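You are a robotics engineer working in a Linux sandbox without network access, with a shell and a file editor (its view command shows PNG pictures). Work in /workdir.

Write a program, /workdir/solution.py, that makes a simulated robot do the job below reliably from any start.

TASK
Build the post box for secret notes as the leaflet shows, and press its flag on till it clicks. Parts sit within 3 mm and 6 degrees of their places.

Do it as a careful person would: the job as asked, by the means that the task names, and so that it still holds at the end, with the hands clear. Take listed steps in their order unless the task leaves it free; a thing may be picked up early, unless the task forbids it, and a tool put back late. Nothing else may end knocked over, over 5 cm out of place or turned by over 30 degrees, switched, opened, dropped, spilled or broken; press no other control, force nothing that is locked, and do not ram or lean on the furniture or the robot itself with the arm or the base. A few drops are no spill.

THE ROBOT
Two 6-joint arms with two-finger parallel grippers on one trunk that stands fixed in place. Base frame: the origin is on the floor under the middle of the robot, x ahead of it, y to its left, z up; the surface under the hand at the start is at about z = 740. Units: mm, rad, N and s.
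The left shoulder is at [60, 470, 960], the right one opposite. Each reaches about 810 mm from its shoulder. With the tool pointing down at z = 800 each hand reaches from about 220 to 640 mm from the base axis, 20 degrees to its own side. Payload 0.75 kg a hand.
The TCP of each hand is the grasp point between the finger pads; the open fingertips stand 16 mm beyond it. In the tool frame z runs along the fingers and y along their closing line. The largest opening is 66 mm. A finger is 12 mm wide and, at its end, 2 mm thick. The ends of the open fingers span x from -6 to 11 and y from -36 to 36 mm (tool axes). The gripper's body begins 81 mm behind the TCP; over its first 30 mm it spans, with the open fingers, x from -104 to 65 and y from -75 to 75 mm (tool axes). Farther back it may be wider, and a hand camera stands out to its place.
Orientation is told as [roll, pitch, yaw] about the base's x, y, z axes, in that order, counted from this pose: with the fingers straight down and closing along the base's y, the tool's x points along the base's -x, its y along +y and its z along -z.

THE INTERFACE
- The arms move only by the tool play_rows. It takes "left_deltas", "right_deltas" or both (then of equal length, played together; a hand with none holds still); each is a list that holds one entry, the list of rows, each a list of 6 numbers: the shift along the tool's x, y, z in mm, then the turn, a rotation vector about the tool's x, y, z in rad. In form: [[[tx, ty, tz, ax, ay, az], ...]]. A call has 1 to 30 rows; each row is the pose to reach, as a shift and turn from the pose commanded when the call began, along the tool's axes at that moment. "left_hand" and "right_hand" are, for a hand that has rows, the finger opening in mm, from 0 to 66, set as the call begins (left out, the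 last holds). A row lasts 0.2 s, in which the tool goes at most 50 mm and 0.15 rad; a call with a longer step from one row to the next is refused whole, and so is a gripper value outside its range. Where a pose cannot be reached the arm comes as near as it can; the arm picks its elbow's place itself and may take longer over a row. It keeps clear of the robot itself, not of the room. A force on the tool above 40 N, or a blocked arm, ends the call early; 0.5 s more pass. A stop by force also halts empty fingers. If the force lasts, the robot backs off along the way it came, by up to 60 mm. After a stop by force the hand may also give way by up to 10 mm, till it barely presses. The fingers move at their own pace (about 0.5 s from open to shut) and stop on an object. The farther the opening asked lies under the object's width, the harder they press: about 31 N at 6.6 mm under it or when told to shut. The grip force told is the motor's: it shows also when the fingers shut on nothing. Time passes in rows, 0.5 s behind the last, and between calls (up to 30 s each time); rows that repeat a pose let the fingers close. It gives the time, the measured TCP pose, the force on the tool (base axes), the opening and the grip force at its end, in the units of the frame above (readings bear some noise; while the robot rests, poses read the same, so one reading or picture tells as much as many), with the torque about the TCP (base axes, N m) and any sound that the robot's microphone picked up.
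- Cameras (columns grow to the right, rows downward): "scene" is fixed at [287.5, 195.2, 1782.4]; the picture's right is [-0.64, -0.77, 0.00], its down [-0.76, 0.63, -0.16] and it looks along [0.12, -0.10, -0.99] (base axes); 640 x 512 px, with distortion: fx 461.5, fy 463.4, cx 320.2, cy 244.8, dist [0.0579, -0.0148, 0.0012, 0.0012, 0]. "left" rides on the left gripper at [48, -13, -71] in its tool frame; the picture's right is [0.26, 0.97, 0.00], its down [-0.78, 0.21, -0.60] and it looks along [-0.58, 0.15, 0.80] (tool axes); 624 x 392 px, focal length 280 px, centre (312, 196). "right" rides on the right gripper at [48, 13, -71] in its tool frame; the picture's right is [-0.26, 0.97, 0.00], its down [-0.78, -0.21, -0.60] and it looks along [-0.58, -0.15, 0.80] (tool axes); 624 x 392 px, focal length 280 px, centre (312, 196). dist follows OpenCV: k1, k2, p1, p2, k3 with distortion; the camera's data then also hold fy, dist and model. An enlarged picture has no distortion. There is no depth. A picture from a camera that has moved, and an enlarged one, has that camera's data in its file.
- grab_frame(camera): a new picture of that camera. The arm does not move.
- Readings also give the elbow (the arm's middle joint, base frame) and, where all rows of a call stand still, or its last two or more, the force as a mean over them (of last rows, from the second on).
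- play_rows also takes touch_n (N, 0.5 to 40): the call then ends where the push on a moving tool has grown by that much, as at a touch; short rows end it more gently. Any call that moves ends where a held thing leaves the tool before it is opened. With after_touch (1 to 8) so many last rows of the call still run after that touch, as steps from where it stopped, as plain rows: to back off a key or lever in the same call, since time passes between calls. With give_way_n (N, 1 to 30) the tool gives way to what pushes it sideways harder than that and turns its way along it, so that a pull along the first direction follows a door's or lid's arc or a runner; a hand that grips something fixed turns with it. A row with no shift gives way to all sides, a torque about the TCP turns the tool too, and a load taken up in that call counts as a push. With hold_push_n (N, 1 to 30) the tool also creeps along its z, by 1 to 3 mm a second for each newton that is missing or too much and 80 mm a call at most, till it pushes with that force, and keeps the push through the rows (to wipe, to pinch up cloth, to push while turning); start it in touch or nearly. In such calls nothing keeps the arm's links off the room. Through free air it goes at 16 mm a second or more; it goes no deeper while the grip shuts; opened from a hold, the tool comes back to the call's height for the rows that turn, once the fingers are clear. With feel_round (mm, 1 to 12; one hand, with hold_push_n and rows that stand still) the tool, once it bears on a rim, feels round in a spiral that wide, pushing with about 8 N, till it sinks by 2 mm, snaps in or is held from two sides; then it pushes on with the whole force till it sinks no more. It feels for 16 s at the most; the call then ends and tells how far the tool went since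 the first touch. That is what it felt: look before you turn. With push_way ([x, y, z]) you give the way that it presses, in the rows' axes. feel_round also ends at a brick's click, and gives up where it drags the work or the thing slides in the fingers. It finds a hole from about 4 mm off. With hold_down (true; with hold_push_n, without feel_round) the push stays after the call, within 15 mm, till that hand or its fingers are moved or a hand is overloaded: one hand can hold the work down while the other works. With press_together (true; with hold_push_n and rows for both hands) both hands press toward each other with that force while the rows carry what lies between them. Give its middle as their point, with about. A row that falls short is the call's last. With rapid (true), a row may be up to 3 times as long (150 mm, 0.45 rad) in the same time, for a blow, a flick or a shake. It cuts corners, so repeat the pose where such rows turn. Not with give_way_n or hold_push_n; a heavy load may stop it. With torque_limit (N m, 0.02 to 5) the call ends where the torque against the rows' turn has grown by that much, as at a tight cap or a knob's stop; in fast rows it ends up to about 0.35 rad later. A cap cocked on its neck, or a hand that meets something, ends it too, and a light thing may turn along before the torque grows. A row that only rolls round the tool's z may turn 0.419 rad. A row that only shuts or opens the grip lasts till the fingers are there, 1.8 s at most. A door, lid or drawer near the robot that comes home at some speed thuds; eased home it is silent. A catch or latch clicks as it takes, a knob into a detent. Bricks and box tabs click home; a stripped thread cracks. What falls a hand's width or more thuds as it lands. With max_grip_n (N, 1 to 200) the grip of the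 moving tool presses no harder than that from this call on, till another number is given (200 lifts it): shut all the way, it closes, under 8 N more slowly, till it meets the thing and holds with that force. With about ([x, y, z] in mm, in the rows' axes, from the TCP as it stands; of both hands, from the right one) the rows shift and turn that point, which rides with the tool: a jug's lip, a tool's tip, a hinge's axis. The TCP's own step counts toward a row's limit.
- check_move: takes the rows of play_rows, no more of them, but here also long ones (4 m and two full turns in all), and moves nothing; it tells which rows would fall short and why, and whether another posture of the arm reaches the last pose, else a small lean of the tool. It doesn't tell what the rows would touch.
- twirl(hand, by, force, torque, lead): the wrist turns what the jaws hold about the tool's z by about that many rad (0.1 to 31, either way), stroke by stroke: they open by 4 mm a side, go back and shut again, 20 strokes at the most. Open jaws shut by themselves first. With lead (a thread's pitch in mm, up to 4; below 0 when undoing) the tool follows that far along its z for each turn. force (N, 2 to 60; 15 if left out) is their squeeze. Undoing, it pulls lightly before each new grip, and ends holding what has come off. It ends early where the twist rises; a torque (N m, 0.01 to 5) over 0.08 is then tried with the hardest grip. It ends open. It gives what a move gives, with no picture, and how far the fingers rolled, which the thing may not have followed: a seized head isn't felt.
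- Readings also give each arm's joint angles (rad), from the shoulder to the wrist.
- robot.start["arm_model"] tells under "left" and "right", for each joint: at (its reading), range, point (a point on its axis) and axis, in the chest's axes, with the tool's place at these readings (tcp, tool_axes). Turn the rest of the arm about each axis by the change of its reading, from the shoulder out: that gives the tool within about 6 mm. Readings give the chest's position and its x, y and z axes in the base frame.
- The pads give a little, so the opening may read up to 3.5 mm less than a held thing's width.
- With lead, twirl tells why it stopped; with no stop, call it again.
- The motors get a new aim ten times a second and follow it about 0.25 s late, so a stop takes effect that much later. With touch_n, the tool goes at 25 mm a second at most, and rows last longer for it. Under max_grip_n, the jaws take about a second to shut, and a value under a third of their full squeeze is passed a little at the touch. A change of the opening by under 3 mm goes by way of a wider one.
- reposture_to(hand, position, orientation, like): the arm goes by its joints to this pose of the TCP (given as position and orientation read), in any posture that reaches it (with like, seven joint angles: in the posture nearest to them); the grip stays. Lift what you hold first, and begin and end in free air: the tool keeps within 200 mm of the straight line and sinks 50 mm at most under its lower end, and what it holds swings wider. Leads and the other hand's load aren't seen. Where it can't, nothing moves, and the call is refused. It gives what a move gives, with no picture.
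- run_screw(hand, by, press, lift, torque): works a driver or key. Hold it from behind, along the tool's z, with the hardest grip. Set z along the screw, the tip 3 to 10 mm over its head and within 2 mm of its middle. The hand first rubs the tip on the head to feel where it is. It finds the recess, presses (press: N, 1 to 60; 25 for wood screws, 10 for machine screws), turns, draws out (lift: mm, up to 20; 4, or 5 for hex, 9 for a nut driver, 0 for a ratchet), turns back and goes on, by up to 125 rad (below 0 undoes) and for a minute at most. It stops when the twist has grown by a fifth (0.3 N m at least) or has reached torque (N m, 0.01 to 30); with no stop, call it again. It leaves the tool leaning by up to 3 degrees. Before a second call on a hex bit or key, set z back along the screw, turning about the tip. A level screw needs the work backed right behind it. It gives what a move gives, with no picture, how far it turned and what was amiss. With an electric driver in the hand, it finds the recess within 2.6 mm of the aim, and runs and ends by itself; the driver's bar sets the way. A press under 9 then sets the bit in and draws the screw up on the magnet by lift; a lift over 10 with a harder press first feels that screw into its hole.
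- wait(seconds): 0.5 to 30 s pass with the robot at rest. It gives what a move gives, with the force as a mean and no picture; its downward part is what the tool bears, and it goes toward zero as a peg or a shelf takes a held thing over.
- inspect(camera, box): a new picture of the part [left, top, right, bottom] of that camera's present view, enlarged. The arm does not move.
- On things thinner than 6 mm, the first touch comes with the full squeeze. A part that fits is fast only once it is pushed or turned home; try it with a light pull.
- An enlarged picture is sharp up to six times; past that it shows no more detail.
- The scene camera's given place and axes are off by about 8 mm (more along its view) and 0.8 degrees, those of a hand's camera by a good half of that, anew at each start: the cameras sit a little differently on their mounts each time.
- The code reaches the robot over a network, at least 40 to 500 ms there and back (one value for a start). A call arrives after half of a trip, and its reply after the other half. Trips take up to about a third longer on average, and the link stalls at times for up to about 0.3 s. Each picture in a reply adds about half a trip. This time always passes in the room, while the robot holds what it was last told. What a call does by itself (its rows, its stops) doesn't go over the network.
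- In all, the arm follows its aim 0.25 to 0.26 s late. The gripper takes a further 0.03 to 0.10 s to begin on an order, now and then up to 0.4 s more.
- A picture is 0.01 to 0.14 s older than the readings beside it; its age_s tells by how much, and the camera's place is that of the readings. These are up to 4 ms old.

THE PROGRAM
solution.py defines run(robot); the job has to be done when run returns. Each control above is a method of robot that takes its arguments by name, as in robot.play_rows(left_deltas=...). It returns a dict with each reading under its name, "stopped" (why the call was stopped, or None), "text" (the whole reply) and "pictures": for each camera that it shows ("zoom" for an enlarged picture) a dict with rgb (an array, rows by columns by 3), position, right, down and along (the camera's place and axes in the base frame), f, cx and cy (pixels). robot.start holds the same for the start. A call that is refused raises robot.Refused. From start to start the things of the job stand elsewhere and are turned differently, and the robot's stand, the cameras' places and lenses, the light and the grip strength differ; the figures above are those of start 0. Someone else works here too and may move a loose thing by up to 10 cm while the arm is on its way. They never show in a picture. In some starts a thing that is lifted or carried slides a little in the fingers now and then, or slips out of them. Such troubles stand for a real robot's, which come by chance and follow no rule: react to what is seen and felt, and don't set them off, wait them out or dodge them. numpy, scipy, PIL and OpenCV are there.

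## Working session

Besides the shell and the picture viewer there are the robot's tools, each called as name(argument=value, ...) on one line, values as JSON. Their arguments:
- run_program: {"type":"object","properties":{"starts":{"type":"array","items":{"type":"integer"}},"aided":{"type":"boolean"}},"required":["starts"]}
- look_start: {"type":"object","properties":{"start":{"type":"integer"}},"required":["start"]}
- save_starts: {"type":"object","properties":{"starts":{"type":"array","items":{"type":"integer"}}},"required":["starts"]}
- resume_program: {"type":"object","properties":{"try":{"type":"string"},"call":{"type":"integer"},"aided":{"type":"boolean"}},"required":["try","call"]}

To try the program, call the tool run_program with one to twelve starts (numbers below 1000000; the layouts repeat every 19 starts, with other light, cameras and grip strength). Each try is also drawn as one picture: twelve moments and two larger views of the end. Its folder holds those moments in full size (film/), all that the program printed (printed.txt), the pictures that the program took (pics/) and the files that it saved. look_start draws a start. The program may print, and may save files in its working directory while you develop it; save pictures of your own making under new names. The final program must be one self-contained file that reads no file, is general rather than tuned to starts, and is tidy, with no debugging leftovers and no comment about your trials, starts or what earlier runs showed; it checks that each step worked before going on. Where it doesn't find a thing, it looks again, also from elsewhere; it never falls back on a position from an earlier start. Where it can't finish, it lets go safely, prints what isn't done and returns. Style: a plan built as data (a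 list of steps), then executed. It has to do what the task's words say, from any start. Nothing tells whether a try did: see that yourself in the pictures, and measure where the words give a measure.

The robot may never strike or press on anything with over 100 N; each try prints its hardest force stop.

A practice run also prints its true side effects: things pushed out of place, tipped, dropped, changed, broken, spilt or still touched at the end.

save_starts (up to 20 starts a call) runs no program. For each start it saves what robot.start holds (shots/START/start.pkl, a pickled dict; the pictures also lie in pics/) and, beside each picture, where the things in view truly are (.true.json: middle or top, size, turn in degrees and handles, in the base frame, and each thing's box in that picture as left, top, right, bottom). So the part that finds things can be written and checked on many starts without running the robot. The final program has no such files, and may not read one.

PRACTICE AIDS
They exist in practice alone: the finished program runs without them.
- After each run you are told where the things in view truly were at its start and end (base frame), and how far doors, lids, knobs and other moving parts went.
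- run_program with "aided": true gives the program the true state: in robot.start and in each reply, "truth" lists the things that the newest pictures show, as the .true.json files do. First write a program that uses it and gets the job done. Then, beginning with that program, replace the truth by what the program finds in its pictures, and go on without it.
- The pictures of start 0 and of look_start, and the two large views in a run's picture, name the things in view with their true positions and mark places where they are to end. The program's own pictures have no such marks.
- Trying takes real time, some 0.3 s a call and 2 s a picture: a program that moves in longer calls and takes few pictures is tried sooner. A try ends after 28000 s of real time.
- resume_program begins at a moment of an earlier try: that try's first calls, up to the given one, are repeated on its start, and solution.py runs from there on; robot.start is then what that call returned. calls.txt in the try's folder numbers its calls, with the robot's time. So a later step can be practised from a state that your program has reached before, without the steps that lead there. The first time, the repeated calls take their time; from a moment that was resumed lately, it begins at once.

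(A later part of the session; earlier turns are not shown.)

run_program(starts=[203,204,205,206,207,208,209,210,211,212,213,214])

```text
start 203: the program ran to its end; ended at 1492 s after 562 calls; force stops 0; side effects: none; picture: runs/048_start203/film.png
truly, at the start (base frame, mm): post box base middle [493.0, -125.0, 750.0], turned 91.0 degrees; grooved post middle [326.0, 72.0, 785.0], turned -72.0 degrees; grooved post middle [290.0, 9.0, 785.0], turned -21.0 degrees; grooved post middle [562.0, 30.0, 785.0], turned -119.0 degrees; grooved post middle [438.0, 155.0, 785.0], turned -162.0 degrees; slotted wall middle [378.0, -255.0, 783.0], turned -90.0 degrees; plywood wall middle [454.0, -255.0, 783.0], turned -90.0 degrees; plywood wall middle [416.0, -255.0, 783.0], turned -90.0 degrees; plywood wall middle [492.0, -255.0, 783.0], turned -90.0 degrees; post box roof middle [550.0, 133.0, 765.0], turned 86.0 degrees; flag middle [568.0, -289.0, 769.0], turned 145.0 degrees; stick-on wax seal middle [462.0, 355.0, 787.0], turned -90.0 degrees; note bundle middle [445.0, -495.0, 748.0], turned -6.0 degrees; seal holder middle [493.0, 355.0, 762.0], turned -90.0 degrees; leaflet middle [741.0, -119.0, 873.0], turned -91.0 degrees
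truly, at the end (base frame, mm): post box base middle [319.0, -90.0, 750.0], turned 91.0 degrees; grooved post middle [276.0, -48.0, 791.0], turned -89.0 degrees; grooved post middle [360.0, -47.0, 791.0], turned -179.0 degrees; grooved post middle [277.0, -132.0, 791.0], turned 1.0 degrees; grooved post middle [361.0, -131.0, 791.0], turned 91.0 degrees; slotted wall middle [319.0, -131.0, 797.0], turned 0.0 degrees; plywood wall middle [318.0, -47.0, 797.0], turned 0.0 degrees; plywood wall middle [361.0, -90.0, 797.0], turned 91.0 degrees; post box roof middle [318.0, -90.0, 855.0], turned 1.0 degrees; flag middle [318.0, -81.0, 902.0], turned 0.0 degrees; creased sheet right corner middle [392.0, 463.0, 751.0], turned to -16.0 degrees (shut -180.0, open 0.0); stick-on wax seal middle [462.0, 355.0, 787.0], turned -90.0 degrees; creased sheet front flap middle [409.0, 580.0, 750.0], turned to 17.9 degrees (shut 180.0, open 0.0); note bundle middle [445.0, -495.0, 748.0], turned -6.0 degrees; pink mailer left inner wall middle [413.0, -604.0, 741.0], turned to 0.0 degrees (shut 90.0, open 0.0); seal holder middle [493.0, 355.0, 762.0], turned -90.0 degrees
truly, parts that move: creased sheet right corner turns from -180 (shut) to 0 (open) degrees: -16 at the start, -16 to -16 on the way, -16 at the end; creased sheet front flap turns from 180 (shut) to 0 (open) degrees: 17.9 at the start, 17.9 to 17.9 on the way, 17.9 at the end; pink mailer left inner wall turns from 90 (shut) to 0 (open) degrees: 0 at the start, 0 to 0 on the way, 0 at the end; pink mailer left wall top turns from 90 (shut) to 0 (open) degrees: 0 at the start, 0 to 0 on the way, 0 at the end; pink mailer left front ear turns from 90 (shut) to 0 (open) degrees: -0 at the start, -0 to -0 on the way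, -0 at the end; pink mailer left outer wall turns from 90 (shut) to 0 (open) degrees: -0 at the start, -0 to -0 on the way, -0 at the end
The post box is built.

start 204: the program ran to its end; ended at 1300 s after 521 calls; force stops 0; side effects: none; picture: runs/048_start204/film.png
truly, at the start (base frame, mm): post box base middle [538.0, -39.0, 750.0], turned 147.0 degrees; grooved post middle [396.0, 64.0, 785.0], turned -122.0 degrees; grooved post middle [412.0, 126.0, 785.0], turned -3.0 degrees; grooved post middle [546.0, 102.0, 785.0], turned -113.0 degrees; grooved post middle [357.0, 99.0, 785.0], turned 179.0 degrees; slotted wall middle [428.0, -205.0, 783.0], turned -90.0 degrees; plywood wall middle [504.0, -205.0, 783.0], turned -90.0 degrees; plywood wall middle [466.0, -205.0, 783.0], turned -90.0 degrees; plywood wall middle [542.0, -205.0, 783.0], turned -90.0 degrees; post box roof middle [642.0, 224.0, 765.0], turned -116.0 degrees; flag middle [658.0, -210.0, 769.0], turned -143.0 degrees; stick-on wax seal middle [512.0, 405.0, 787.0], turned -90.0 degrees; seal holder middle [543.0, 405.0, 762.0], turned -90.0 degrees; note bundle middle [495.0, -445.0, 748.0], turned -6.0 degrees; creased sheet right corner middle [442.0, 513.0, 751.0], turned to -16.0 degrees (shut -180.0, open 0.0)
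truly, at the end (base frame, mm): post box base middle [370.0, -2.0, 750.0], turned 178.0 degrees; grooved post middle [411.0, -45.0, 791.0], turned 88.0 degrees; grooved post middle [327.0, -43.0, 791.0], turned -2.0 degrees; grooved post middle [329.0, 41.0, 791.0], turned -92.0 degrees; grooved post middle [413.0, 39.0, 791.0], turned 178.0 degrees; plywood wall middle [328.0, 0.0, 797.0], turned 89.0 degrees; post box roof middle [370.0, -1.0, 855.0], turned 178.0 degrees; flag middle [370.0, -10.0, 902.0], turned 179.0 degrees; creased sheet right corner middle [442.0, 513.0, 751.0], turned to -16.0 degrees (shut -180.0, open 0.0); stick-on wax seal middle [512.0, 405.0, 787.0], turned -90.0 degrees; pink mailer left front ear middle [380.0, -622.0, 741.0], turned to -0.0 degrees (shut 90.0, open 0.0); pink mailer left inner wall middle [463.0, -554.0, 741.0], turned to 0.0 degrees (shut 90.0, open 0.0); note bundle middle [495.0, -445.0, 748.0], turned -6.0 degrees; pink mailer left wall top middle [463.0, -585.0, 741.0], turned to 0.0 degrees (shut 90.0, open 0.0); creased sheet front flap middle [459.0, 630.0, 750.0], turned to 17.9 degrees (shut 180.0, open 0.0); pink mailer left outer wall middle [463.0, -616.0, 741.0], turned to -0.0 degrees (shut 90.0, open 0.0)
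truly, parts that move: creased sheet right corner turns from -180 (shut) to 0 (open) degrees: -16 at the start, -16 to -16 on the way, -16 at the end; creased sheet front flap turns from 180 (shut) to 0 (open) degrees: 17.9 at the start, 17.9 to 17.9 on the way, 17.9 at the end; pink mailer left front ear turns from 90 (shut) to 0 (open) degrees: -0 at the start, -0 to -0 on the way, -0 at the end; pink mailer left inner wall turns from 90 (shut) to 0 (open) degrees: 0 at the start, 0 to 0 on the way, 0 at the end; pink mailer left wall top turns from 90 (shut) to 0 (open) degrees: 0 at the start, 0 to 0 on the way, 0 at the end; pink mailer left outer wall turns from 90 (shut) to 0 (open) degrees: -0 at the start, -0 to -0 on the way, -0 at the end; pink mailer left back ear turns from 90 (shut) to 0 (open) degrees: 0 at the start, 0 to 0 on the way, 0 at the end
press the flag on till it clicks: the flag slipped out of the fingers
The post box is built.

start 205: the program ran to its end; ended at 1368 s after 580 calls; force stops 0; side effects: none; picture: runs/048_start205/film.png
truly, at the start (base frame, mm): post box base middle [515.0, -101.0, 750.0], turned 69.0 degrees; grooved post middle [393.0, 16.0, 785.0], turned -112.0 degrees; grooved post middle [429.0, 60.0, 785.0], turned -18.0 degrees; grooved post middle [495.0, 69.0, 785.0], turned -91.0 degrees; grooved post middle [497.0, 153.0, 785.0], turned -178.0 degrees; slotted wall middle [428.0, -255.0, 783.0], turned -90.0 degrees; plywood wall middle [504.0, -255.0, 783.0], turned -90.0 degrees; plywood wall middle [466.0, -255.0, 783.0], turned -90.0 degrees; plywood wall middle [542.0, -255.0, 783.0], turned -90.0 degrees; post box roof middle [601.0, 104.0, 765.0], turned 67.0 degrees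; flag middle [636.0, -194.0, 769.0], turned 36.0 degrees; note bundle middle [495.0, -495.0, 748.0], turned -6.0 degrees; pink mailer left inner wall middle [463.0, -604.0, 741.0], turned to 0.0 degrees (shut 90.0, open 0.0); pink mailer left wall top middle [463.0, -635.0, 741.0], turned to 0.0 degrees (shut 90.0, open 0.0); pink mailer left outer wall middle [463.0, -666.0, 741.0], turned to -0.0 degrees (shut 90.0, open 0.0)
truly, at the end (base frame, mm): post box base middle [381.0, -74.0, 750.0], turned 94.0 degrees; grooved post middle [420.0, -29.0, 791.0], turned -176.0 degrees; grooved post middle [425.0, -113.0, 791.0], turned 94.0 degrees; grooved post middle [336.0, -35.0, 791.0], turned -86.0 degrees; grooved post middle [341.0, -119.0, 791.0], turned 4.0 degrees; slotted wall middle [378.0, -32.0, 797.0], turned -176.0 degrees; plywood wall middle [423.0, -72.0, 797.0], turned 94.0 degrees; post box roof middle [381.0, -74.0, 855.0], turned 4.0 degrees; flag middle [382.0, -83.0, 902.0], turned -178.0 degrees; creased sheet right corner middle [442.0, 463.0, 751.0], turned to -16.0 degrees (shut -180.0, open 0.0); creased sheet front flap middle [459.0, 580.0, 750.0], turned to 17.9 degrees (shut 180.0, open 0.0); note bundle middle [495.0, -495.0, 748.0], turned -6.0 degrees; pink mailer left inner wall middle [463.0, -604.0, 741.0], turned to 0.0 degrees (shut 90.0, open 0.0); pink mailer left front ear middle [380.0, -672.0, 741.0], turned to -0.0 degrees (shut 90.0, open 0.0); pink mailer left wall top middle [463.0, -635.0, 741.0], turned to 0.0 degrees (shut 90.0, open 0.0); seal holder middle [543.0, 355.0, 762.0], turned -90.0 degrees
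truly, parts that move: pink mailer left inner wall turns from 90 (shut) to 0 (open) degrees: 0 at the start, 0 to 0 on the way, 0 at the end; pink mailer left wall top turns from 90 (shut) to 0 (open) degrees: 0 at the start, 0 to 0 on the way, 0 at the end; pink mailer left outer wall turns from 90 (shut) to 0 (open) degrees: -0 at the start, -0 to -0 on the way, -0 at the end; creased sheet right corner turns from -180 (shut) to 0 (open) degrees: -16 at the start, -16 to -16 on the way, -16 at the end; creased sheet front flap turns from 180 (shut) to 0 (open) degrees: 17.9 at the start, 17.9 to 17.9 on the way, 17.9 at the end; pink mailer left front ear turns from 90 (shut) to 0 (open) degrees: -0 at the start, -0 to -0 on the way, -0 at the end; creased sheet hem turns from 180 (shut) to 0 (open) degrees: 20 at the start, 20 to 20 on the way, 20 at the end
The post box is built.

start 206: the program ran to its end; ended at 1365 s after 539 calls; force stops 0; side effects: none; picture: runs/048_start206/film.png
truly, at the start (base frame, mm): post box base middle [425.0, 33.0, 750.0], turned -23.0 degrees; grooved post middle [285.0, 88.0, 785.0], turned -51.0 degrees; grooved post middle [480.0, 182.0, 785.0], turned 24.0 degrees; grooved post middle [373.0, 184.0, 785.0], turned -55.0 degrees; grooved post middle [499.0, 235.0, 785.0], turned -162.0 degrees; slotted wall middle [378.0, -155.0, 783.0], turned -90.0 degrees; plywood wall middle [454.0, -155.0, 783.0], turned -90.0 degrees; plywood wall middle [416.0, -155.0, 783.0], turned -90.0 degrees; plywood wall middle [492.0, -155.0, 783.0], turned -90.0 degrees; post box roof middle [594.0, 249.0, 765.0], turned 4.0 degrees; flag middle [572.0, 120.0, 769.0], turned 38.0 degrees; note bundle middle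 [445.0, -395.0, 748.0], turned -6.0 degrees
truly, at the end (base frame, mm): post box base middle [328.0, -32.0, 750.0], turned -1.0 degrees; grooved post middle [371.0, 9.0, 791.0], turned 179.0 degrees; grooved post middle [285.0, -74.0, 791.0], turned -1.0 degrees; grooved post middle [369.0, -75.0, 791.0], turned 89.0 degrees; grooved post middle [286.0, 11.0, 791.0], turned -91.0 degrees; slotted wall middle [329.0, 10.0, 797.0], turned 179.0 degrees; plywood wall middle [328.0, -75.0, 797.0], turned -1.0 degrees; plywood wall middle [370.0, -34.0, 797.0], turned 89.0 degrees; post box roof middle [328.0, -32.0, 855.0], turned -92.0 degrees; flag middle [328.0, -41.0, 902.0], turned 179.0 degrees; stick-on wax seal middle [462.0, 455.0, 787.0], turned -90.0 degrees; pink mailer left front ear middle [330.0, -572.0, 741.0], turned to -0.0 degrees (shut 90.0, open 0.0); pink mailer left inner wall middle [413.0, -504.0, 741.0], turned to 0.0 degrees (shut 90.0, open 0.0); creased sheet right corner middle [392.0, 563.0, 751.0], turned to -16.0 degrees (shut -180.0, open 0.0); pink mailer left wall top middle [413.0, -535.0, 741.0], turned to 0.0 degrees (shut 90.0, open 0.0); pink mailer left outer wall middle [413.0, -565.0, 741.0], turned to -0.0 degrees (shut 90.0, open 0.0)
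truly, parts that move: creased sheet right corner turns from -180 (shut) to 0 (open) degrees: -16 at the start, -16 to -16 on the way, -16 at the end; creased sheet front flap turns from 180 (shut) to 0 (open) degrees: 17.9 at the start, 17.9 to 17.9 on the way, 17.9 at the end; creased sheet hem turns from 180 (shut) to 0 (open) degrees: 20 at the start, 20 to 20 on the way, 20 at the end; pink mailer left front ear turns from 90 (shut) to 0 (open) degrees: -0 at the start, -0 to -0 on the way, -0 at the end; pink mailer left inner wall turns from 90 (shut) to 0 (open) degrees: 0 at the start, 0 to 0 on the way, 0 at the end; pink mailer left wall top turns from 90 (shut) to 0 (open) degrees: 0 at the start, 0 to 0 on the way, 0 at the end; pink mailer left outer wall turns from 90 (shut) to 0 (open) degrees: -0 at the start, -0 to -0 on the way, -0 at the end; creased sheet left corner turns from -180 (shut) to 0 (open) degrees: -16 at the start, -16 to -16 on the way, -16 at the end
The post box is built.

start 207: the program ran to its end; ended at 1375 s after 555 calls; force stops 0; side effects: none; picture: runs/048_start207/film.png
truly, at the start (base frame, mm): post box base middle [533.0, -7.0, 750.0], turned 18.0 degrees; grooved post middle [294.0, 156.0, 785.0], turned -54.0 degrees; grooved post middle [351.0, 156.0, 785.0], turned 2.0 degrees; grooved post middle [488.0, 109.0, 785.0], turned -99.0 degrees; grooved post middle [442.0, 254.0, 785.0], turned -148.0 degrees; slotted wall middle [378.0, -155.0, 783.0], turned -90.0 degrees; plywood wall middle [454.0, -155.0, 783.0], turned -90.0 degrees; plywood wall middle [416.0, -155.0, 783.0], turned -90.0 degrees; plywood wall middle [492.0, -155.0, 783.0], turned -90.0 degrees; post box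 roof middle [553.0, 218.0, 765.0], turned -160.0 degrees; flag middle [410.0, -54.0, 769.0], turned -73.0 degrees; stick-on wax seal middle [462.0, 455.0, 787.0], turned -90.0 degrees; seal holder middle [493.0, 455.0, 762.0], turned -90.0 degrees; note bundle middle [445.0, -395.0, 748.0], turned -6.0 degrees; creased sheet right corner middle [392.0, 563.0, 751.0], turned to -16.0 degrees (shut -180.0, open 0.0)
truly, at the end (base frame, mm): post box base middle [347.0, 11.0, 750.0], turned 10.0 degrees; grooved post middle [313.0, -38.0, 791.0], turned 10.0 degrees; grooved post middle [395.0, -23.0, 791.0], turned 100.0 degrees; grooved post middle [380.0, 60.0, 791.0], turned -170.0 degrees; grooved post middle [298.0, 45.0, 791.0], turned -80.0 degrees; plywood wall middle [305.0, 3.0, 797.0], turned 100.0 degrees; plywood wall middle [339.0, 52.0, 797.0], turned 10.0 degrees; plywood wall middle [354.0, -31.0, 797.0], turned 10.0 degrees; post box roof middle [346.0, 11.0, 855.0], turned 100.0 degrees; flag middle [338.0, 10.0, 902.0], turned 99.0 degrees; stick-on wax seal middle [462.0, 455.0, 787.0], turned -90.0 degrees; creased sheet right corner middle [392.0, 563.0, 751.0], turned to -16.0 degrees (shut -180.0, open 0.0); pink mailer left front ear middle [330.0, -572.0, 741.0], turned to -0.0 degrees (shut 90.0, open 0.0); pink mailer left inner wall middle [413.0, -504.0, 741.0], turned to 0.0 degrees (shut 90.0, open 0.0); pink mailer left wall top middle [413.0, -535.0, 741.0], turned to 0.0 degrees (shut 90.0, open 0.0); note bundle middle [445.0, -395.0, 748.0], turned -6.0 degrees
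truly, parts that move: creased sheet right corner turns from -180 (shut) to 0 (open) degrees: -16 at the start, -16 to -16 on the way, -16 at the end; creased sheet front flap turns from 180 (shut) to 0 (open) degrees: 17.9 at the start, 17.9 to 17.9 on the way, 17.9 at the end; pink mailer left front ear turns from 90 (shut) to 0 (open) degrees: -0 at the start, -0 to -0 on the way, -0 at the end; pink mailer left inner wall turns from 90 (shut) to 0 (open) degrees: 0 at the start, 0 to 0 on the way, 0 at the end; pink mailer left wall top turns from 90 (shut) to 0 (open) degrees: 0 at the start, 0 to 0 on the way, 0 at the end; pink mailer left outer wall turns from 90 (shut) to 0 (open) degrees: -0 at the start, -0 to -0 on the way, -0 at the end
The post box is built.

start 208: the program ran to its end; ended at 1309 s after 528 calls; force stops 0; side effects: none; picture: runs/048_start208/film.png
truly, at the start (base frame, mm): post box base middle [346.0, 95.0, 750.0], turned 22.0 degrees; grooved post middle [330.0, 208.0, 785.0], turned -107.0 degrees; grooved post middle [348.0, 338.0, 785.0], turned 23.0 degrees; grooved post middle [500.0, 205.0, 785.0], turned -74.0 degrees; grooved post middle [393.0, 336.0, 785.0], turned 163.0 degrees; slotted wall middle [328.0, -105.0, 783.0], turned -90.0 degrees; plywood wall middle [404.0, -105.0, 783.0], turned -90.0 degrees; plywood wall middle [366.0, -105.0, 783.0], turned -90.0 degrees; plywood wall middle [442.0, -105.0, 783.0], turned -90.0 degrees; post box roof middle [500.0, 326.0, 765.0], turned 115.0 degrees; flag middle [487.0, 127.0, 769.0], turned -91.0 degrees; stick-on wax seal middle [412.0, 505.0, 787.0], turned -90.0 degrees; seal holder middle [443.0, 505.0, 762.0], turned -90.0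 degrees; note bundle middle [395.0, -345.0, 748.0], turned -6.0 degrees; creased sheet right corner middle [342.0, 613.0, 751.0], turned to -16.0 degrees (shut -180.0, open 0.0); leaflet middle [745.0, 175.0, 873.0], turned -88.0 degrees
truly, at the end (base frame, mm): post box base middle [316.0, 24.0, 750.0], turned 1.0 degrees; grooved post middle [273.0, 65.0, 791.0], turned -88.0 degrees; grooved post middle [357.0, 67.0, 791.0], turned -179.0 degrees; grooved post middle [275.0, -19.0, 791.0], turned 1.0 degrees; grooved post middle [359.0, -17.0, 791.0], turned 91.0 degrees; plywood wall middle [274.0, 23.0, 797.0], turned 91.0 degrees; post box roof middle [317.0, 24.0, 855.0], turned 1.0 degrees; flag middle [317.0, 16.0, 902.0], turned -179.0 degrees; stick-on wax seal middle [412.0, 505.0, 787.0], turned -90.0 degrees; pink mailer left front ear middle [280.0, -522.0, 741.0], turned to -0.0 degrees (shut 90.0, open 0.0); pink mailer left wall top middle [363.0, -485.0, 741.0], turned to 0.0 degrees (shut 90.0, open 0.0); pink mailer left inner wall middle [363.0, -454.0, 741.0], turned to 0.0 degrees (shut 90.0, open 0.0); pink mailer left outer wall middle [363.0, -516.0, 741.0], turned to -0.0 degrees (shut 90.0, open 0.0); seal holder middle [443.0, 505.0, 762.0], turned -90.0 degrees; creased sheet right corner middle [342.0, 613.0, 751.0], turned to -16.0 degrees (shut -180.0, open 0.0); note bundle middle [395.0, -345.0, 748.0], turned -6.0 degrees
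truly, parts that move: creased sheet right corner turns from -180 (shut) to 0 (open) degrees: -16 at the start, -16 to -16 on the way, -16 at the end; creased sheet front flap turns from 180 (shut) to 0 (open) degrees: 17.9 at the start, 17.9 to 17.9 on the way, 17.9 at the end; pink mailer left inner wall turns from 90 (shut) to 0 (open) degrees: 0 at the start, 0 to 0 on the way, 0 at the end; pink mailer left lid wing turns from 90 (shut) to 0 (open) degrees: 0 at the start, 0 to 0 on the way, 0 at the end; pink mailer lid turns from 90 (shut) to 0 (open) degrees: -0 at the start, -0 to -0 on the way, -0 at the end; pink mailer left front ear turns from 90 (shut) to 0 (open) degrees: -0 at the start, -0 to -0 on the way, -0 at the end; pink mailer left wall top turns from 90 (shut) to 0 (open) degrees: 0 at the start, 0 to 0 on the way, 0 at the end; pink mailer left outer wall turns from 90 (shut) to 0 (open) degrees: -0 at the start, -0 to -0 on the way, -0 at the end
The post box is built.

start 209: the program ran to its end; ended at 1403 s after 587 calls; force stops 0; side effects: none; picture: runs/048_start209/film.png
truly, at the start (base frame, mm): post box base middle [596.0, -65.0, 750.0], turned 128.0 degrees; grooved post middle [476.0, 108.0, 785.0], turned -99.0 degrees; grooved post middle [284.0, 183.0, 785.0], turned 5.0 degrees; grooved post middle [425.0, 137.0, 785.0], turned -102.0 degrees; grooved post middle [415.0, 177.0, 785.0], turned -176.0 degrees; slotted wall middle [378.0, -105.0, 783.0], turned -90.0 degrees; plywood wall middle [454.0, -105.0, 783.0], turned -90.0 degrees; plywood wall middle [416.0, -105.0, 783.0], turned -90.0 degrees; plywood wall middle [492.0, -105.0, 783.0], turned -90.0 degrees; post box roof middle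 [572.0, 269.0, 765.0], turned 126.0 degrees; flag middle [313.0, -1.0, 769.0], turned -39.0 degrees; note bundle middle [445.0, -345.0, 748.0], turned -6.0 degrees; pink mailer left inner wall middle [413.0, -454.0, 741.0], turned to 0.0 degrees (shut 90.0, open 0.0); pink mailer left wall top middle [413.0, -485.0, 741.0], turned to 0.0 degrees (shut 90.0, open 0.0); pink mailer left outer wall middle [413.0, -516.0, 741.0], turned to -0.0 degrees (shut 90.0, open 0.0); pink mailer left front ear middle [330.0, -522.0, 741.0], turned to -0.0 degrees (shut 90.0, open 0.0)
truly, at the end (base frame, mm): post box base middle [351.0, 20.0, 750.0], turned 98.0 degrees; grooved post middle [387.0, 68.0, 791.0], turned -172.0 degrees; grooved post middle [303.0, 55.0, 791.0], turned -82.0 degrees; grooved post middle [399.0, -16.0, 791.0], turned 98.0 degrees; grooved post middle [316.0, -28.0, 791.0], turned 8.0 degrees; slotted wall middle [345.0, 62.0, 797.0], turned -172.0 degrees; plywood wall middle [358.0, -22.0, 797.0], turned 8.0 degrees; plywood wall middle [393.0, 25.0, 797.0], turned 98.0 degrees; plywood wall middle [310.0, 13.0, 797.0], turned -81.0 degrees; post box roof middle [352.0, 20.0, 855.0], turned 9.0 degrees; flag middle [352.0, 11.0, 902.0], turned -175.0 degrees; pink mailer left front ear middle [330.0, -522.0, 741.0], turned to -0.0 degrees (shut 90.0, open 0.0); stick-on wax seal middle [462.0, 505.0, 787.0], turned -90.0 degrees; pink mailer left inner wall middle [413.0, -454.0, 741.0], turned to 0.0 degrees (shut 90.0, open 0.0); pink mailer left wall top middle [413.0, -485.0, 741.0], turned to 0.0 degrees (shut 90.0, open 0.0); pink mailer left outer wall middle [413.0, -516.0, 741.0], turned to -0.0 degrees (shut 90.0, open 0.0)
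truly, parts that move: pink mailer left inner wall turns from 90 (shut) to 0 (open) degrees: 0 at the start, 0 to 0 on the way, 0 at the end; pink mailer left wall top turns from 90 (shut) to 0 (open) degrees: 0 at the start, 0 to 0 on the way, 0 at the end; pink mailer left outer wall turns from 90 (shut) to 0 (open) degrees: -0 at the start, -0 to -0 on the way, -0 at the end; pink mailer left front ear turns from 90 (shut) to 0 (open) degrees: -0 at the start, -0 to -0 on the way, -0 at the end; creased sheet right corner turns from -180 (shut) to 0 (open) degrees: -16 at the start, -16 to -16 on the way, -16 at the end; pink mailer front wall turns from 90 (shut) to 0 (open) degrees: 0 at the start, 0 to 0 on the way, 0 at the end; creased sheet front flap turns from 180 (shut) to 0 (open) degrees: 17.9 at the start, 17.9 to 17.9 on the way, 17.9 at the end; pink mailer left back ear turns from 90 (shut) to 0 (open) degrees: 0 at the start, 0 to 0 on the way, 0 at the end
The post box is built.

start 210: the program ran to its end; ended at 1266 s after 506 calls; force stops 0; side effects: none; picture: runs/048_start210/film.png
truly, at the start (base frame, mm): post box base middle [418.0, -68.0, 750.0], turned 118.0 degrees; grooved post middle [306.0, 12.0, 785.0], turned -89.0 degrees; grooved post middle [332.0, 52.0, 785.0], turned -2.0 degrees; grooved post middle [412.0, 147.0, 785.0], turned -79.0 degrees; grooved post middle [479.0, 69.0, 785.0], turned -178.0 degrees; slotted wall middle [378.0, -205.0, 783.0], turned -90.0 degrees; plywood wall middle [454.0, -205.0, 783.0], turned -90.0 degrees; plywood wall middle [416.0, -205.0, 783.0], turned -90.0 degrees; plywood wall middle [492.0, -205.0, 783.0], turned -90.0 degrees; post box roof middle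 [546.0, 221.0, 765.0], turned -68.0 degrees; flag middle [619.0, 79.0, 769.0], turned -65.0 degrees; note bundle middle [445.0, -445.0, 748.0], turned -6.0 degrees; stick-on wax seal middle [462.0, 405.0, 787.0], turned -90.0 degrees; seal holder middle [493.0, 405.0, 762.0], turned -90.0 degrees; pink mailer left inner wall middle [413.0, -554.0, 741.0], turned to 0.0 degrees (shut 90.0, open 0.0)
truly, at the end (base frame, mm): post box base middle [332.0, -6.0, 750.0], turned 95.0 degrees; grooved post middle [377.0, -45.0, 791.0], turned 95.0 degrees; grooved post middle [370.0, 39.0, 791.0], turned -175.0 degrees; grooved post middle [293.0, -52.0, 791.0], turned 5.0 degrees; grooved post middle [286.0, 32.0, 791.0], turned -85.0 degrees; plywood wall middle [336.0, -48.0, 797.0], turned 5.0 degrees; post box roof middle [333.0, -7.0, 855.0], turned -176.0 degrees; flag middle [324.0, -7.0, 902.0], turned 94.0 degrees; creased sheet right corner middle [392.0, 513.0, 751.0], turned to -16.0 degrees (shut -180.0, open 0.0); stick-on wax seal middle [462.0, 405.0, 787.0], turned -90.0 degrees; note bundle middle [445.0, -445.0, 748.0], turned -6.0 degrees; pink mailer left inner wall middle [413.0, -554.0, 741.0], turned to 0.0 degrees (shut 90.0, open 0.0); pink mailer left front ear middle [330.0, -622.0, 741.0], turned to -0.0 degrees (shut 90.0, open 0.0); pink mailer left wall top middle [413.0, -585.0, 741.0], turned to 0.0 degrees (shut 90.0, open 0.0); seal holder middle [493.0, 405.0, 762.0], turned -90.0 degrees; pink mailer left outer wall middle [413.0, -616.0, 741.0], turned to -0.0 degrees (shut 90.0, open 0.0)
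truly, parts that move: pink mailer left inner wall turns from 90 (shut) to 0 (open) degrees: 0 at the start, 0 to 0 on the way, 0 at the end; creased sheet right corner turns from -180 (shut) to 0 (open) degrees: -16 at the start, -16 to -16 on the way, -16 at the end; creased sheet front flap turns from 180 (shut) to 0 (open) degrees: 17.9 at the start, 17.9 to 17.9 on the way, 17.9 at the end; pink mailer left front ear turns from 90 (shut) to 0 (open) degrees: -0 at the start, -0 to -0 on the way, -0 at the end; pink mailer left wall top turns from 90 (shut) to 0 (open) degrees: 0 at the start, 0 to 0 on the way, 0 at the end; pink mailer left outer wall turns from 90 (shut) to 0 (open) degrees: -0 at the start, -0 to -0 on the way, -0 at the end
The post box is built.

start 211: the program ran to its end; ended at 1337 s after 523 calls; force stops 0; side effects: none; picture: runs/048_start211/film.png
truly, at the start (base frame, mm): post box base middle [462.0, -3.0, 750.0], turned 171.0 degrees; grooved post middle [332.0, 73.0, 785.0], turned -98.0 degrees; grooved post middle [291.0, 174.0, 785.0], turned 35.0 degrees; grooved post middle [355.0, 0.0, 785.0], turned -115.0 degrees; grooved post middle [393.0, 194.0, 785.0], turned 143.0 degrees; slotted wall middle [328.0, -205.0, 783.0], turned -90.0 degrees; plywood wall middle [404.0, -205.0, 783.0], turned -90.0 degrees; plywood wall middle [366.0, -205.0, 783.0], turned -90.0 degrees; plywood wall middle [442.0, -205.0, 783.0], turned -90.0 degrees; post box roof middle [555.0, 223.0, 765.0], turned 89.0 degrees; flag middle [580.0, 35.0, 769.0], turned -36.0 degrees; stick-on wax seal middle [412.0, 405.0, 787.0], turned -90.0 degrees; seal holder middle [443.0, 405.0, 762.0], turned -90.0 degrees
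truly, at the end (base frame, mm): post box base middle [308.0, 9.0, 750.0], turned -155.0 degrees; grooved post middle [364.0, -11.0, 791.0], turned 115.0 degrees; grooved post middle [288.0, -47.0, 791.0], turned 25.0 degrees; grooved post middle [328.0, 65.0, 791.0], turned -154.0 degrees; grooved post middle [252.0, 29.0, 791.0], turned -65.0 degrees; slotted wall middle [326.0, -29.0, 797.0], turned 26.0 degrees; plywood wall middle [290.0, 47.0, 797.0], turned 25.0 degrees; plywood wall middle [270.0, -9.0, 797.0], turned 115.0 degrees; post box roof middle [309.0, 9.0, 855.0], turned 25.0 degrees; flag middle [305.0, 16.0, 902.0], turned 26.0 degrees; stick-on wax seal middle [412.0, 405.0, 787.0], turned -90.0 degrees; creased sheet right corner middle [342.0, 513.0, 751.0], turned to -16.0 degrees (shut -180.0, open 0.0); note bundle middle [395.0, -445.0, 748.0], turned -6.0 degrees; pink mailer left inner wall middle [363.0, -554.0, 741.0], turned to 0.0 degrees (shut 90.0, open 0.0); pink mailer left wall top middle [363.0, -585.0, 741.0], turned to 0.0 degrees (shut 90.0, open 0.0); seal holder middle [443.0, 405.0, 762.0], turned -90.0 degrees
truly, parts that move: creased sheet right corner turns from -180 (shut) to 0 (open) degrees: -16 at the start, -16 to -16 on the way, -16 at the end; creased sheet front flap turns from 180 (shut) to 0 (open) degrees: 17.9 at the start, 17.9 to 17.9 on the way, 17.9 at the end; pink mailer left inner wall turns from 90 (shut) to 0 (open) degrees: 0 at the start, 0 to 0 on the way, 0 at the end; pink mailer left wall top turns from 90 (shut) to 0 (open) degrees: 0 at the start, 0 to 0 on the way, 0 at the end; pink mailer left front ear turns from 90 (shut) to 0 (open) degrees: -0 at the start, -0 to -0 on the way,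 -0 at the end; pink mailer left outer wall turns from 90 (shut) to 0 (open) degrees: -0 at the start, -0 to -0 on the way, -0 at the end
The post box is built.

start 212: the program ran to its end; ended at 1431 s after 522 calls; force stops 0; side effects: none; picture: runs/048_start212/film.png
truly, at the start (base frame, mm): post box base middle [444.0, -84.0, 750.0], turned -20.0 degrees; grooved post middle [338.0, 23.0, 785.0], turned -96.0 degrees; grooved post middle [420.0, 183.0, 785.0], turned 19.0 degrees; grooved post middle [464.0, 52.0, 785.0], turned -99.0 degrees; grooved post middle [412.0, 39.0, 785.0], turned 159.0 degrees; slotted wall middle [378.0, -255.0, 783.0], turned -90.0 degrees; plywood wall middle [454.0, -255.0, 783.0], turned -90.0 degrees; plywood wall middle [416.0, -255.0, 783.0], turned -90.0 degrees; plywood wall middle [492.0, -255.0, 783.0], turned -90.0 degrees; post box roof middle [569.0, 156.0, 765.0], turned -75.0 degrees; flag middle [286.0, -117.0, 769.0], turned 28.0 degrees; note bundle middle [445.0, -495.0, 748.0], turned -6.0 degrees; stick-on wax seal middle [462.0, 355.0, 787.0], turned -90.0 degrees
truly, at the end (base frame, mm): post box base middle [327.0, 4.0, 750.0], turned 3.0 degrees; grooved post middle [368.0, 48.0, 791.0], turned -177.0 degrees; grooved post middle [371.0, -36.0, 791.0], turned 93.0 degrees; grooved post middle [284.0, 44.0, 791.0], turned -88.0 degrees; grooved post middle [287.0, -40.0, 791.0], turned 3.0 degrees; slotted wall middle [329.0, -38.0, 797.0], turned 3.0 degrees; plywood wall middle [326.0, 46.0, 797.0], turned 2.0 degrees; plywood wall middle [370.0, 5.0, 797.0], turned 92.0 degrees; post box roof middle [327.0, 4.0, 855.0], turned -87.0 degrees; flag middle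 [326.0, 13.0, 902.0], turned 2.0 degrees; creased sheet right corner middle [392.0, 463.0, 751.0], turned to -16.0 degrees (shut -180.0, open 0.0); stick-on wax seal middle [462.0, 355.0, 787.0], turned -90.0 degrees; creased sheet front flap middle [409.0, 580.0, 750.0], turned to 17.9 degrees (shut 180.0, open 0.0); note bundle middle [445.0, -495.0, 748.0], turned -6.0 degrees; pink mailer left inner wall middle [413.0, -604.0, 741.0], turned to 0.0 degrees (shut 90.0, open 0.0); seal holder middle [493.0, 355.0, 762.0], turned -90.0 degrees
truly, parts that move: creased sheet right corner turns from -180 (shut) to 0 (open) degrees: -16 at the start, -16 to -16 on the way, -16 at the end; creased sheet front flap turns from 180 (shut) to 0 (open) degrees: 17.9 at the start, 17.9 to 17.9 on the way, 17.9 at the end; pink mailer left inner wall turns from 90 (shut) to 0 (open) degrees: 0 at the start, 0 to 0 on the way, 0 at the end; pink mailer left wall top turns from 90 (shut) to 0 (open) degrees: 0 at the start, 0 to 0 on the way, 0 at the end; pink mailer left front ear turns from 90 (shut) to 0 (open) degrees: -0 at the start, -0 to -0 on the way, -0 at the end; pink mailer left outer wall turns from 90 (shut) to 0 (open) degrees: -0 at the start, -0 to -0 on the way, -0 at the end
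The post box is built.

start 213: the program ran to its end; ended at 1396 s after 524 calls; force stops 0; side effects: none; picture: runs/048_start213/film.png
truly, at the start (base frame, mm): post box base middle [392.0, 116.0, 750.0], turned 83.0 degrees; grooved post middle [422.0, 282.0, 785.0], turned -116.0 degrees; grooved post middle [327.0, 253.0, 785.0], turned 25.0 degrees; grooved post middle [498.0, 220.0, 785.0], turned -109.0 degrees; grooved post middle [400.0, 217.0, 785.0], turned -153.0 degrees; slotted wall middle [328.0, -105.0, 783.0], turned -90.0 degrees; plywood wall middle [404.0, -105.0, 783.0], turned -90.0 degrees; plywood wall middle [366.0, -105.0, 783.0], turned -90.0 degrees; plywood wall middle [442.0, -105.0, 783.0], turned -90.0 degrees; post box roof middle [518.0, 350.0, 765.0], turned -99.0 degrees; flag middle [528.0, 17.0, 769.0], turned -62.0 degrees; stick-on wax seal middle [412.0, 505.0, 787.0], turned -90.0 degrees; seal holder middle [443.0, 505.0, 762.0], turned -90.0 degrees; note bundle middle [395.0, -345.0, 748.0], turned -6.0 degrees; leaflet middle [748.0, 150.0, 873.0], turned -93.0 degrees; pink mailer left inner wall middle [363.0, -454.0, 741.0], turned to 0.0 degrees (shut 90.0, open 0.0)
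truly, at the end (base frame, mm): post box base middle [307.0, 41.0, 750.0], turned 85.0 degrees; grooved post middle [353.0, 79.0, 791.0], turned 175.0 degrees; grooved post middle [269.0, 87.0, 791.0], turned -96.0 degrees; grooved post middle [261.0, 2.0, 791.0], turned -5.0 degrees; grooved post middle [345.0, -5.0, 791.0], turned 84.0 degrees; plywood wall middle [303.0, -1.0, 797.0], turned -6.0 degrees; post box roof middle [306.0, 42.0, 855.0], turned 174.0 degrees; flag middle [306.0, 33.0, 902.0], turned 176.0 degrees; stick-on wax seal middle [412.0, 505.0, 787.0], turned -90.0 degrees; pink mailer left front ear middle [280.0, -522.0, 741.0], turned to -0.0 degrees (shut 90.0, open 0.0); pink mailer left inner wall middle [363.0, -454.0, 741.0], turned to 0.0 degrees (shut 90.0, open 0.0); pink mailer left wall top middle [363.0, -485.0, 741.0], turned to 0.0 degrees (shut 90.0, open 0.0); pink mailer left outer wall middle [363.0, -516.0, 741.0], turned to -0.0 degrees (shut 90.0, open 0.0); seal holder middle [443.0, 505.0, 762.0], turned -90.0 degrees; creased sheet right corner middle [342.0, 613.0, 751.0], turned to -16.0 degrees (shut -180.0, open 0.0); note bundle middle [395.0, -345.0, 748.0], turned -6.0 degrees
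truly, parts that move: pink mailer left inner wall turns from 90 (shut) to 0 (open) degrees: 0 at the start, 0 to 0 on the way, 0 at the end; creased sheet right corner turns from -180 (shut) to 0 (open) degrees: -16 at the start, -16 to -16 on the way, -16 at the end; creased sheet front flap turns from 180 (shut) to 0 (open) degrees: 17.9 at the start, 17.9 to 17.9 on the way, 17.9 at the end; pink mailer left wall top turns from 90 (shut) to 0 (open) degrees: 0 at the start, 0 to 0 on the way, 0 at the end; pink mailer left outer wall turns from 90 (shut) to 0 (open) degrees: -0 at the start, -0 to -0 on the way, -0 at the end; pink mailer left back ear turns from 90 (shut) to 0 (open) degrees: 0 at the start, 0 to 0 on the way, 0 at the end; pink mailer left front ear turns from 90 (shut) to 0 (open) degrees: -0 at the start, -0 to -0 on the way, -0 at the end
The post box is built.

start 214: the program ran to its end; ended at 1437 s after 612 calls; force stops 0; side effects: none; picture: runs/048_start214/film.png
truly, at the start (base frame, mm): post box base middle [477.0, 56.0, 750.0], turned 69.0 degrees; grooved post middle [410.0, 170.0, 785.0], turned -71.0 degrees; grooved post middle [481.0, 233.0, 785.0], turned -34.0 degrees; grooved post middle [530.0, 167.0, 785.0], turned -98.0 degrees; grooved post middle [523.0, 236.0, 785.0], turned -174.0 degrees; slotted wall middle [478.0, -155.0, 783.0], turned -90.0 degrees; plywood wall middle [554.0, -155.0, 783.0], turned -90.0 degrees; plywood wall middle [516.0, -155.0, 783.0], turned -90.0 degrees; plywood wall middle [592.0, -155.0, 783.0], turned -90.0 degrees; post box roof middle [671.0, 216.0, 765.0], turned 133.0 degrees; flag middle [414.0, -132.0, 769.0], turned -32.0 degrees; stick-on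 wax seal middle [562.0, 455.0, 787.0], turned -90.0 degrees; seal holder middle [593.0, 455.0, 762.0], turned -90.0 degrees; creased sheet right corner middle [492.0, 563.0, 751.0], turned to -16.0 degrees (shut -180.0, open 0.0)
truly, at the end (base frame, mm): post box base middle [427.0, -31.0, 750.0], turned 96.0 degrees; grooved post middle [464.0, 15.0, 791.0], turned -174.0 degrees; grooved post middle [381.0, 6.0, 791.0], turned -84.0 degrees; grooved post middle [389.0, -78.0, 791.0], turned 5.0 degrees; grooved post middle [473.0, -69.0, 791.0], turned 95.0 degrees; plywood wall middle [422.0, 11.0, 798.0], turned -174.0 degrees; post box roof middle [428.0, -33.0, 855.0], turned 95.0 degrees; flag middle [419.0, -33.0, 902.0], turned 94.0 degrees; pink mailer left front ear middle [430.0, -572.0, 741.0], turned to -0.0 degrees (shut 90.0, open 0.0); creased sheet right corner middle [492.0, 563.0, 751.0], turned to -16.0 degrees (shut -180.0, open 0.0); pink mailer left inner wall middle [513.0, -504.0, 741.0], turned to 0.0 degrees (shut 90.0, open 0.0); stick-on wax seal middle [562.0, 455.0, 787.0], turned -90.0 degrees; pink mailer left wall top middle [513.0, -535.0, 741.0], turned to 0.0 degrees (shut 90.0, open 0.0); pink mailer left outer wall middle [513.0, -565.0, 741.0], turned to -0.0 degrees (shut 90.0, open 0.0); pink mailer front wall middle [429.0, -680.0, 741.0], turned to 0.0 degrees (shut 90.0, open 0.0); note bundle middle [545.0, -395.0, 748.0], turned -6.0 degrees
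truly, parts that move: creased sheet right corner turns from -180 (shut) to 0 (open) degrees: -16 at the start, -16 to -16 on the way, -16 at the end; creased sheet front flap turns from 180 (shut) to 0 (open) degrees: 17.9 at the start, 17.9 to 17.9 on the way, 17.9 at the end; pink mailer left front ear turns from 90 (shut) to 0 (open) degrees: -0 at the start, -0 to -0 on the way, -0 at the end; pink mailer left inner wall turns from 90 (shut) to 0 (open) degrees: 0 at the start, 0 to 0 on the way, 0 at the end; pink mailer left wall top turns from 90 (shut) to 0 (open) degrees: 0 at the start, 0 to 0 on the way, 0 at the end; pink mailer left outer wall turns from 90 (shut) to 0 (open) degrees: -0 at the start, -0 to -0 on the way, -0 at the end; pink mailer front wall turns from 90 (shut) to 0 (open) degrees: 0 at the start, 0 to 0 on the way, 0 at the end
The post box is built.
```

```bash
cd /workdir; ls runs/048_start204 runs/048_start204/film; cat runs/048_start*/printed.txt | sort | uniq -c; python - <<'E'
from PIL import Image
im=Image.open('runs/048_start204/film.png'); print(im.size)
E
```

```text
runs/048_start204:
calls.txt
film
film.png
pics
printed.txt
solution.py

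runs/048_start204/film:
00_0s.png
01_44s.png
02_93s.png
03_142s.png
04_226s.png
05_316s.png
06_403s.png
07_578s.png
08_798s.png
09_985s.png
10_1157s.png
11_1300s.png
     12 The post box is built.
      1 press the flag on till it clicks: the flag slipped out of the fingers
(1280, 1000)
```

View /workdir/runs/048_start204/film.png

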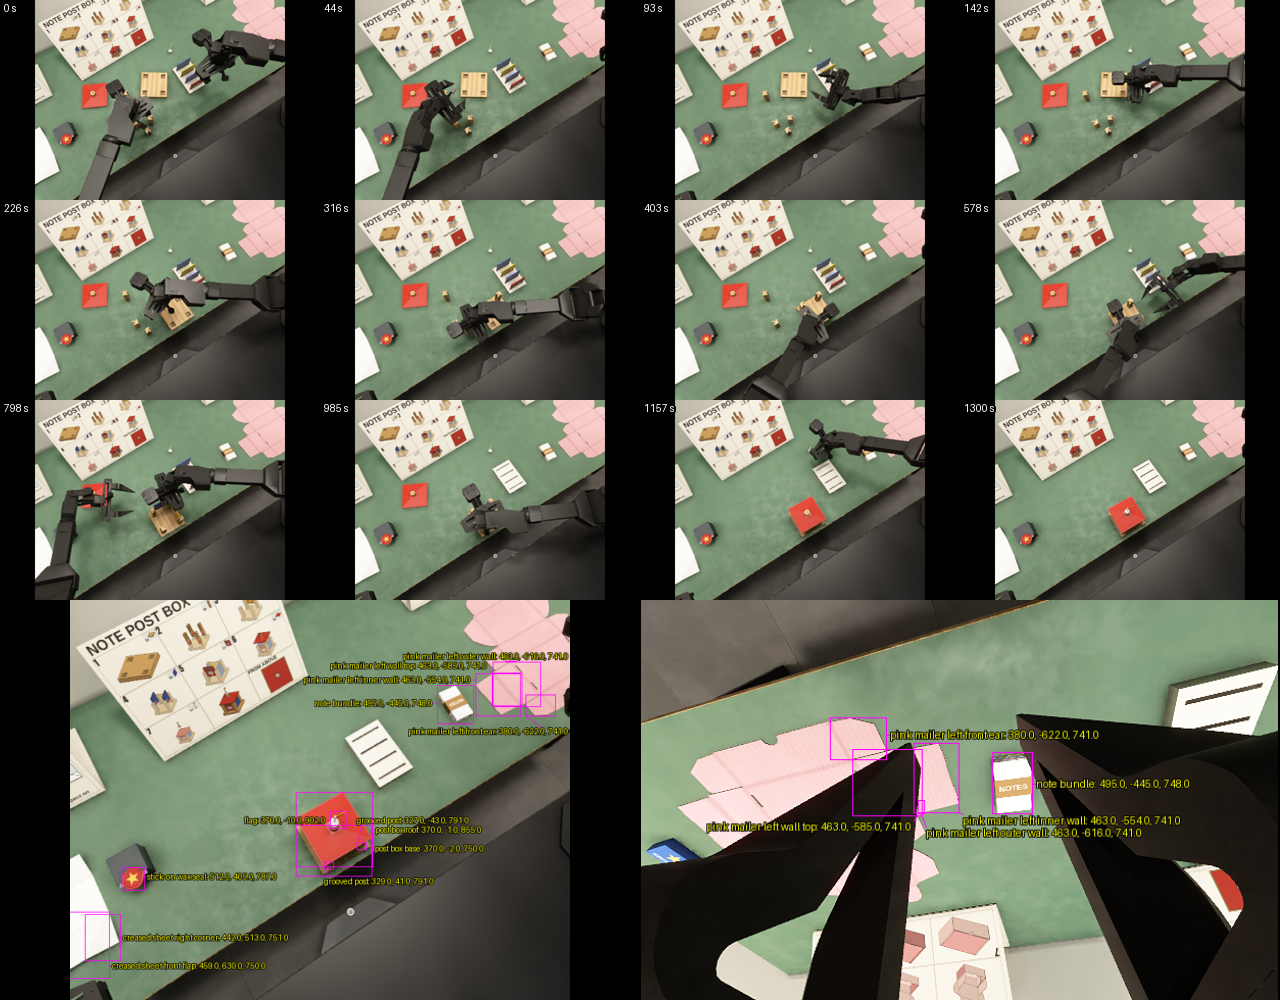

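```bash
cd /workdir; ls runs/048_start214/pics | tail -12; ls runs/048_start214/pics | wc -l; tail -25 runs/048_start214/calls.txt | cut -c1-200; cat dev/mont.py; grep -n -i "slip\|thud\|left the" runs/048_start*/calls.txt | cut -c1-220 | head -20
```

```text
655_zoom.json
655_zoom.png
656_zoom.json
656_zoom.png
662_zoom.json
662_zoom.png
663_zoom.json
663_zoom.png
667_zoom.json
667_zoom.png
668_zoom.json
668_zoom.png
340
588 1383.3 s play_rows
589 1389.0 s play_rows
590 1389.1 s inspect
591 1389.3 s inspect
592 1393.2 s play_rows
593 1395.2 s play_rows
594 1396.4 s play_rows
595 1398.4 s play_rows
596 1398.5 s inspect
597 1398.7 s inspect
598 1403.9 s play_rows
599 1405.3 s play_rows
600 1407.9 s play_rows
601 1410.7 s play_rows
602 1413.0 s play_rows
603 1413.1 s inspect
604 1413.3 s inspect
605 1418.1 s play_rows
606 1419.7 s play_rows
607 1422.3 s play_rows
608 1422.4 s inspect
609 1422.6 s inspect
610 1431.7 s play_rows
611 1432.9 s play_rows
612 1436.5 s play_rows
import sys,cv2,numpy as np
out=sys.argv[1]; n=int(sys.argv[2]); sc=float(sys.argv[3])
ims=[cv2.imread(f) for f in sys.argv[4:]]
names=[f.split('/')[-1] for f in sys.argv[4:]]
ims=[cv2.resize(i,None,fx=sc,fy=sc,interpolation=cv2.INTER_AREA if sc<1 else cv2.INTER_CUBIC) for i in ims]
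h=max(i.shape[0] for i in ims); w=max(i.shape[1] for i in ims)
rows=(len(ims)+n-1)//n
M=np.zeros((rows*h,n*w,3),np.uint8)
for k,i in enumerate(ims):
    cv2.putText(i,names[k][:-4],(3,12),0,0.4,(0,255,255),1)
    M[k//n*h:k//n*h+i.shape[0],k%n*w:k%n*w+i.shape[1]]=i
cv2.imwrite(out,M)
```

```bash
cd /workdir; python - <<'E'
import glob,cv2,numpy as np
tiles=[]
for s in range(203,215):
    fs=sorted(glob.glob(f'runs/048_start{s}/pics/*_zoom.png'),key=lambda f:int(f.split('/')[-1].split('_')[0]))[-2:]
    for f in fs:
        im=cv2.imread(f); k=min(300/im.shape[1],330/im.shape[0])
        im=cv2.resize(im,None,fx=k,fy=k,interpolation=cv2.INTER_AREA)
        t=np.zeros((330,300,3),np.uint8); t[:im.shape[0],:im.shape[1]]=im
        cv2.putText(t,str(s),(3,16),0,0.6,(0,255,255),2); tiles.append(t)
M=np.vstack([np.hstack(tiles[i:i+6]) for i in range(0,24,6)])
cv2.imwrite('a.png',M)
E
```

```text
(no output)
```

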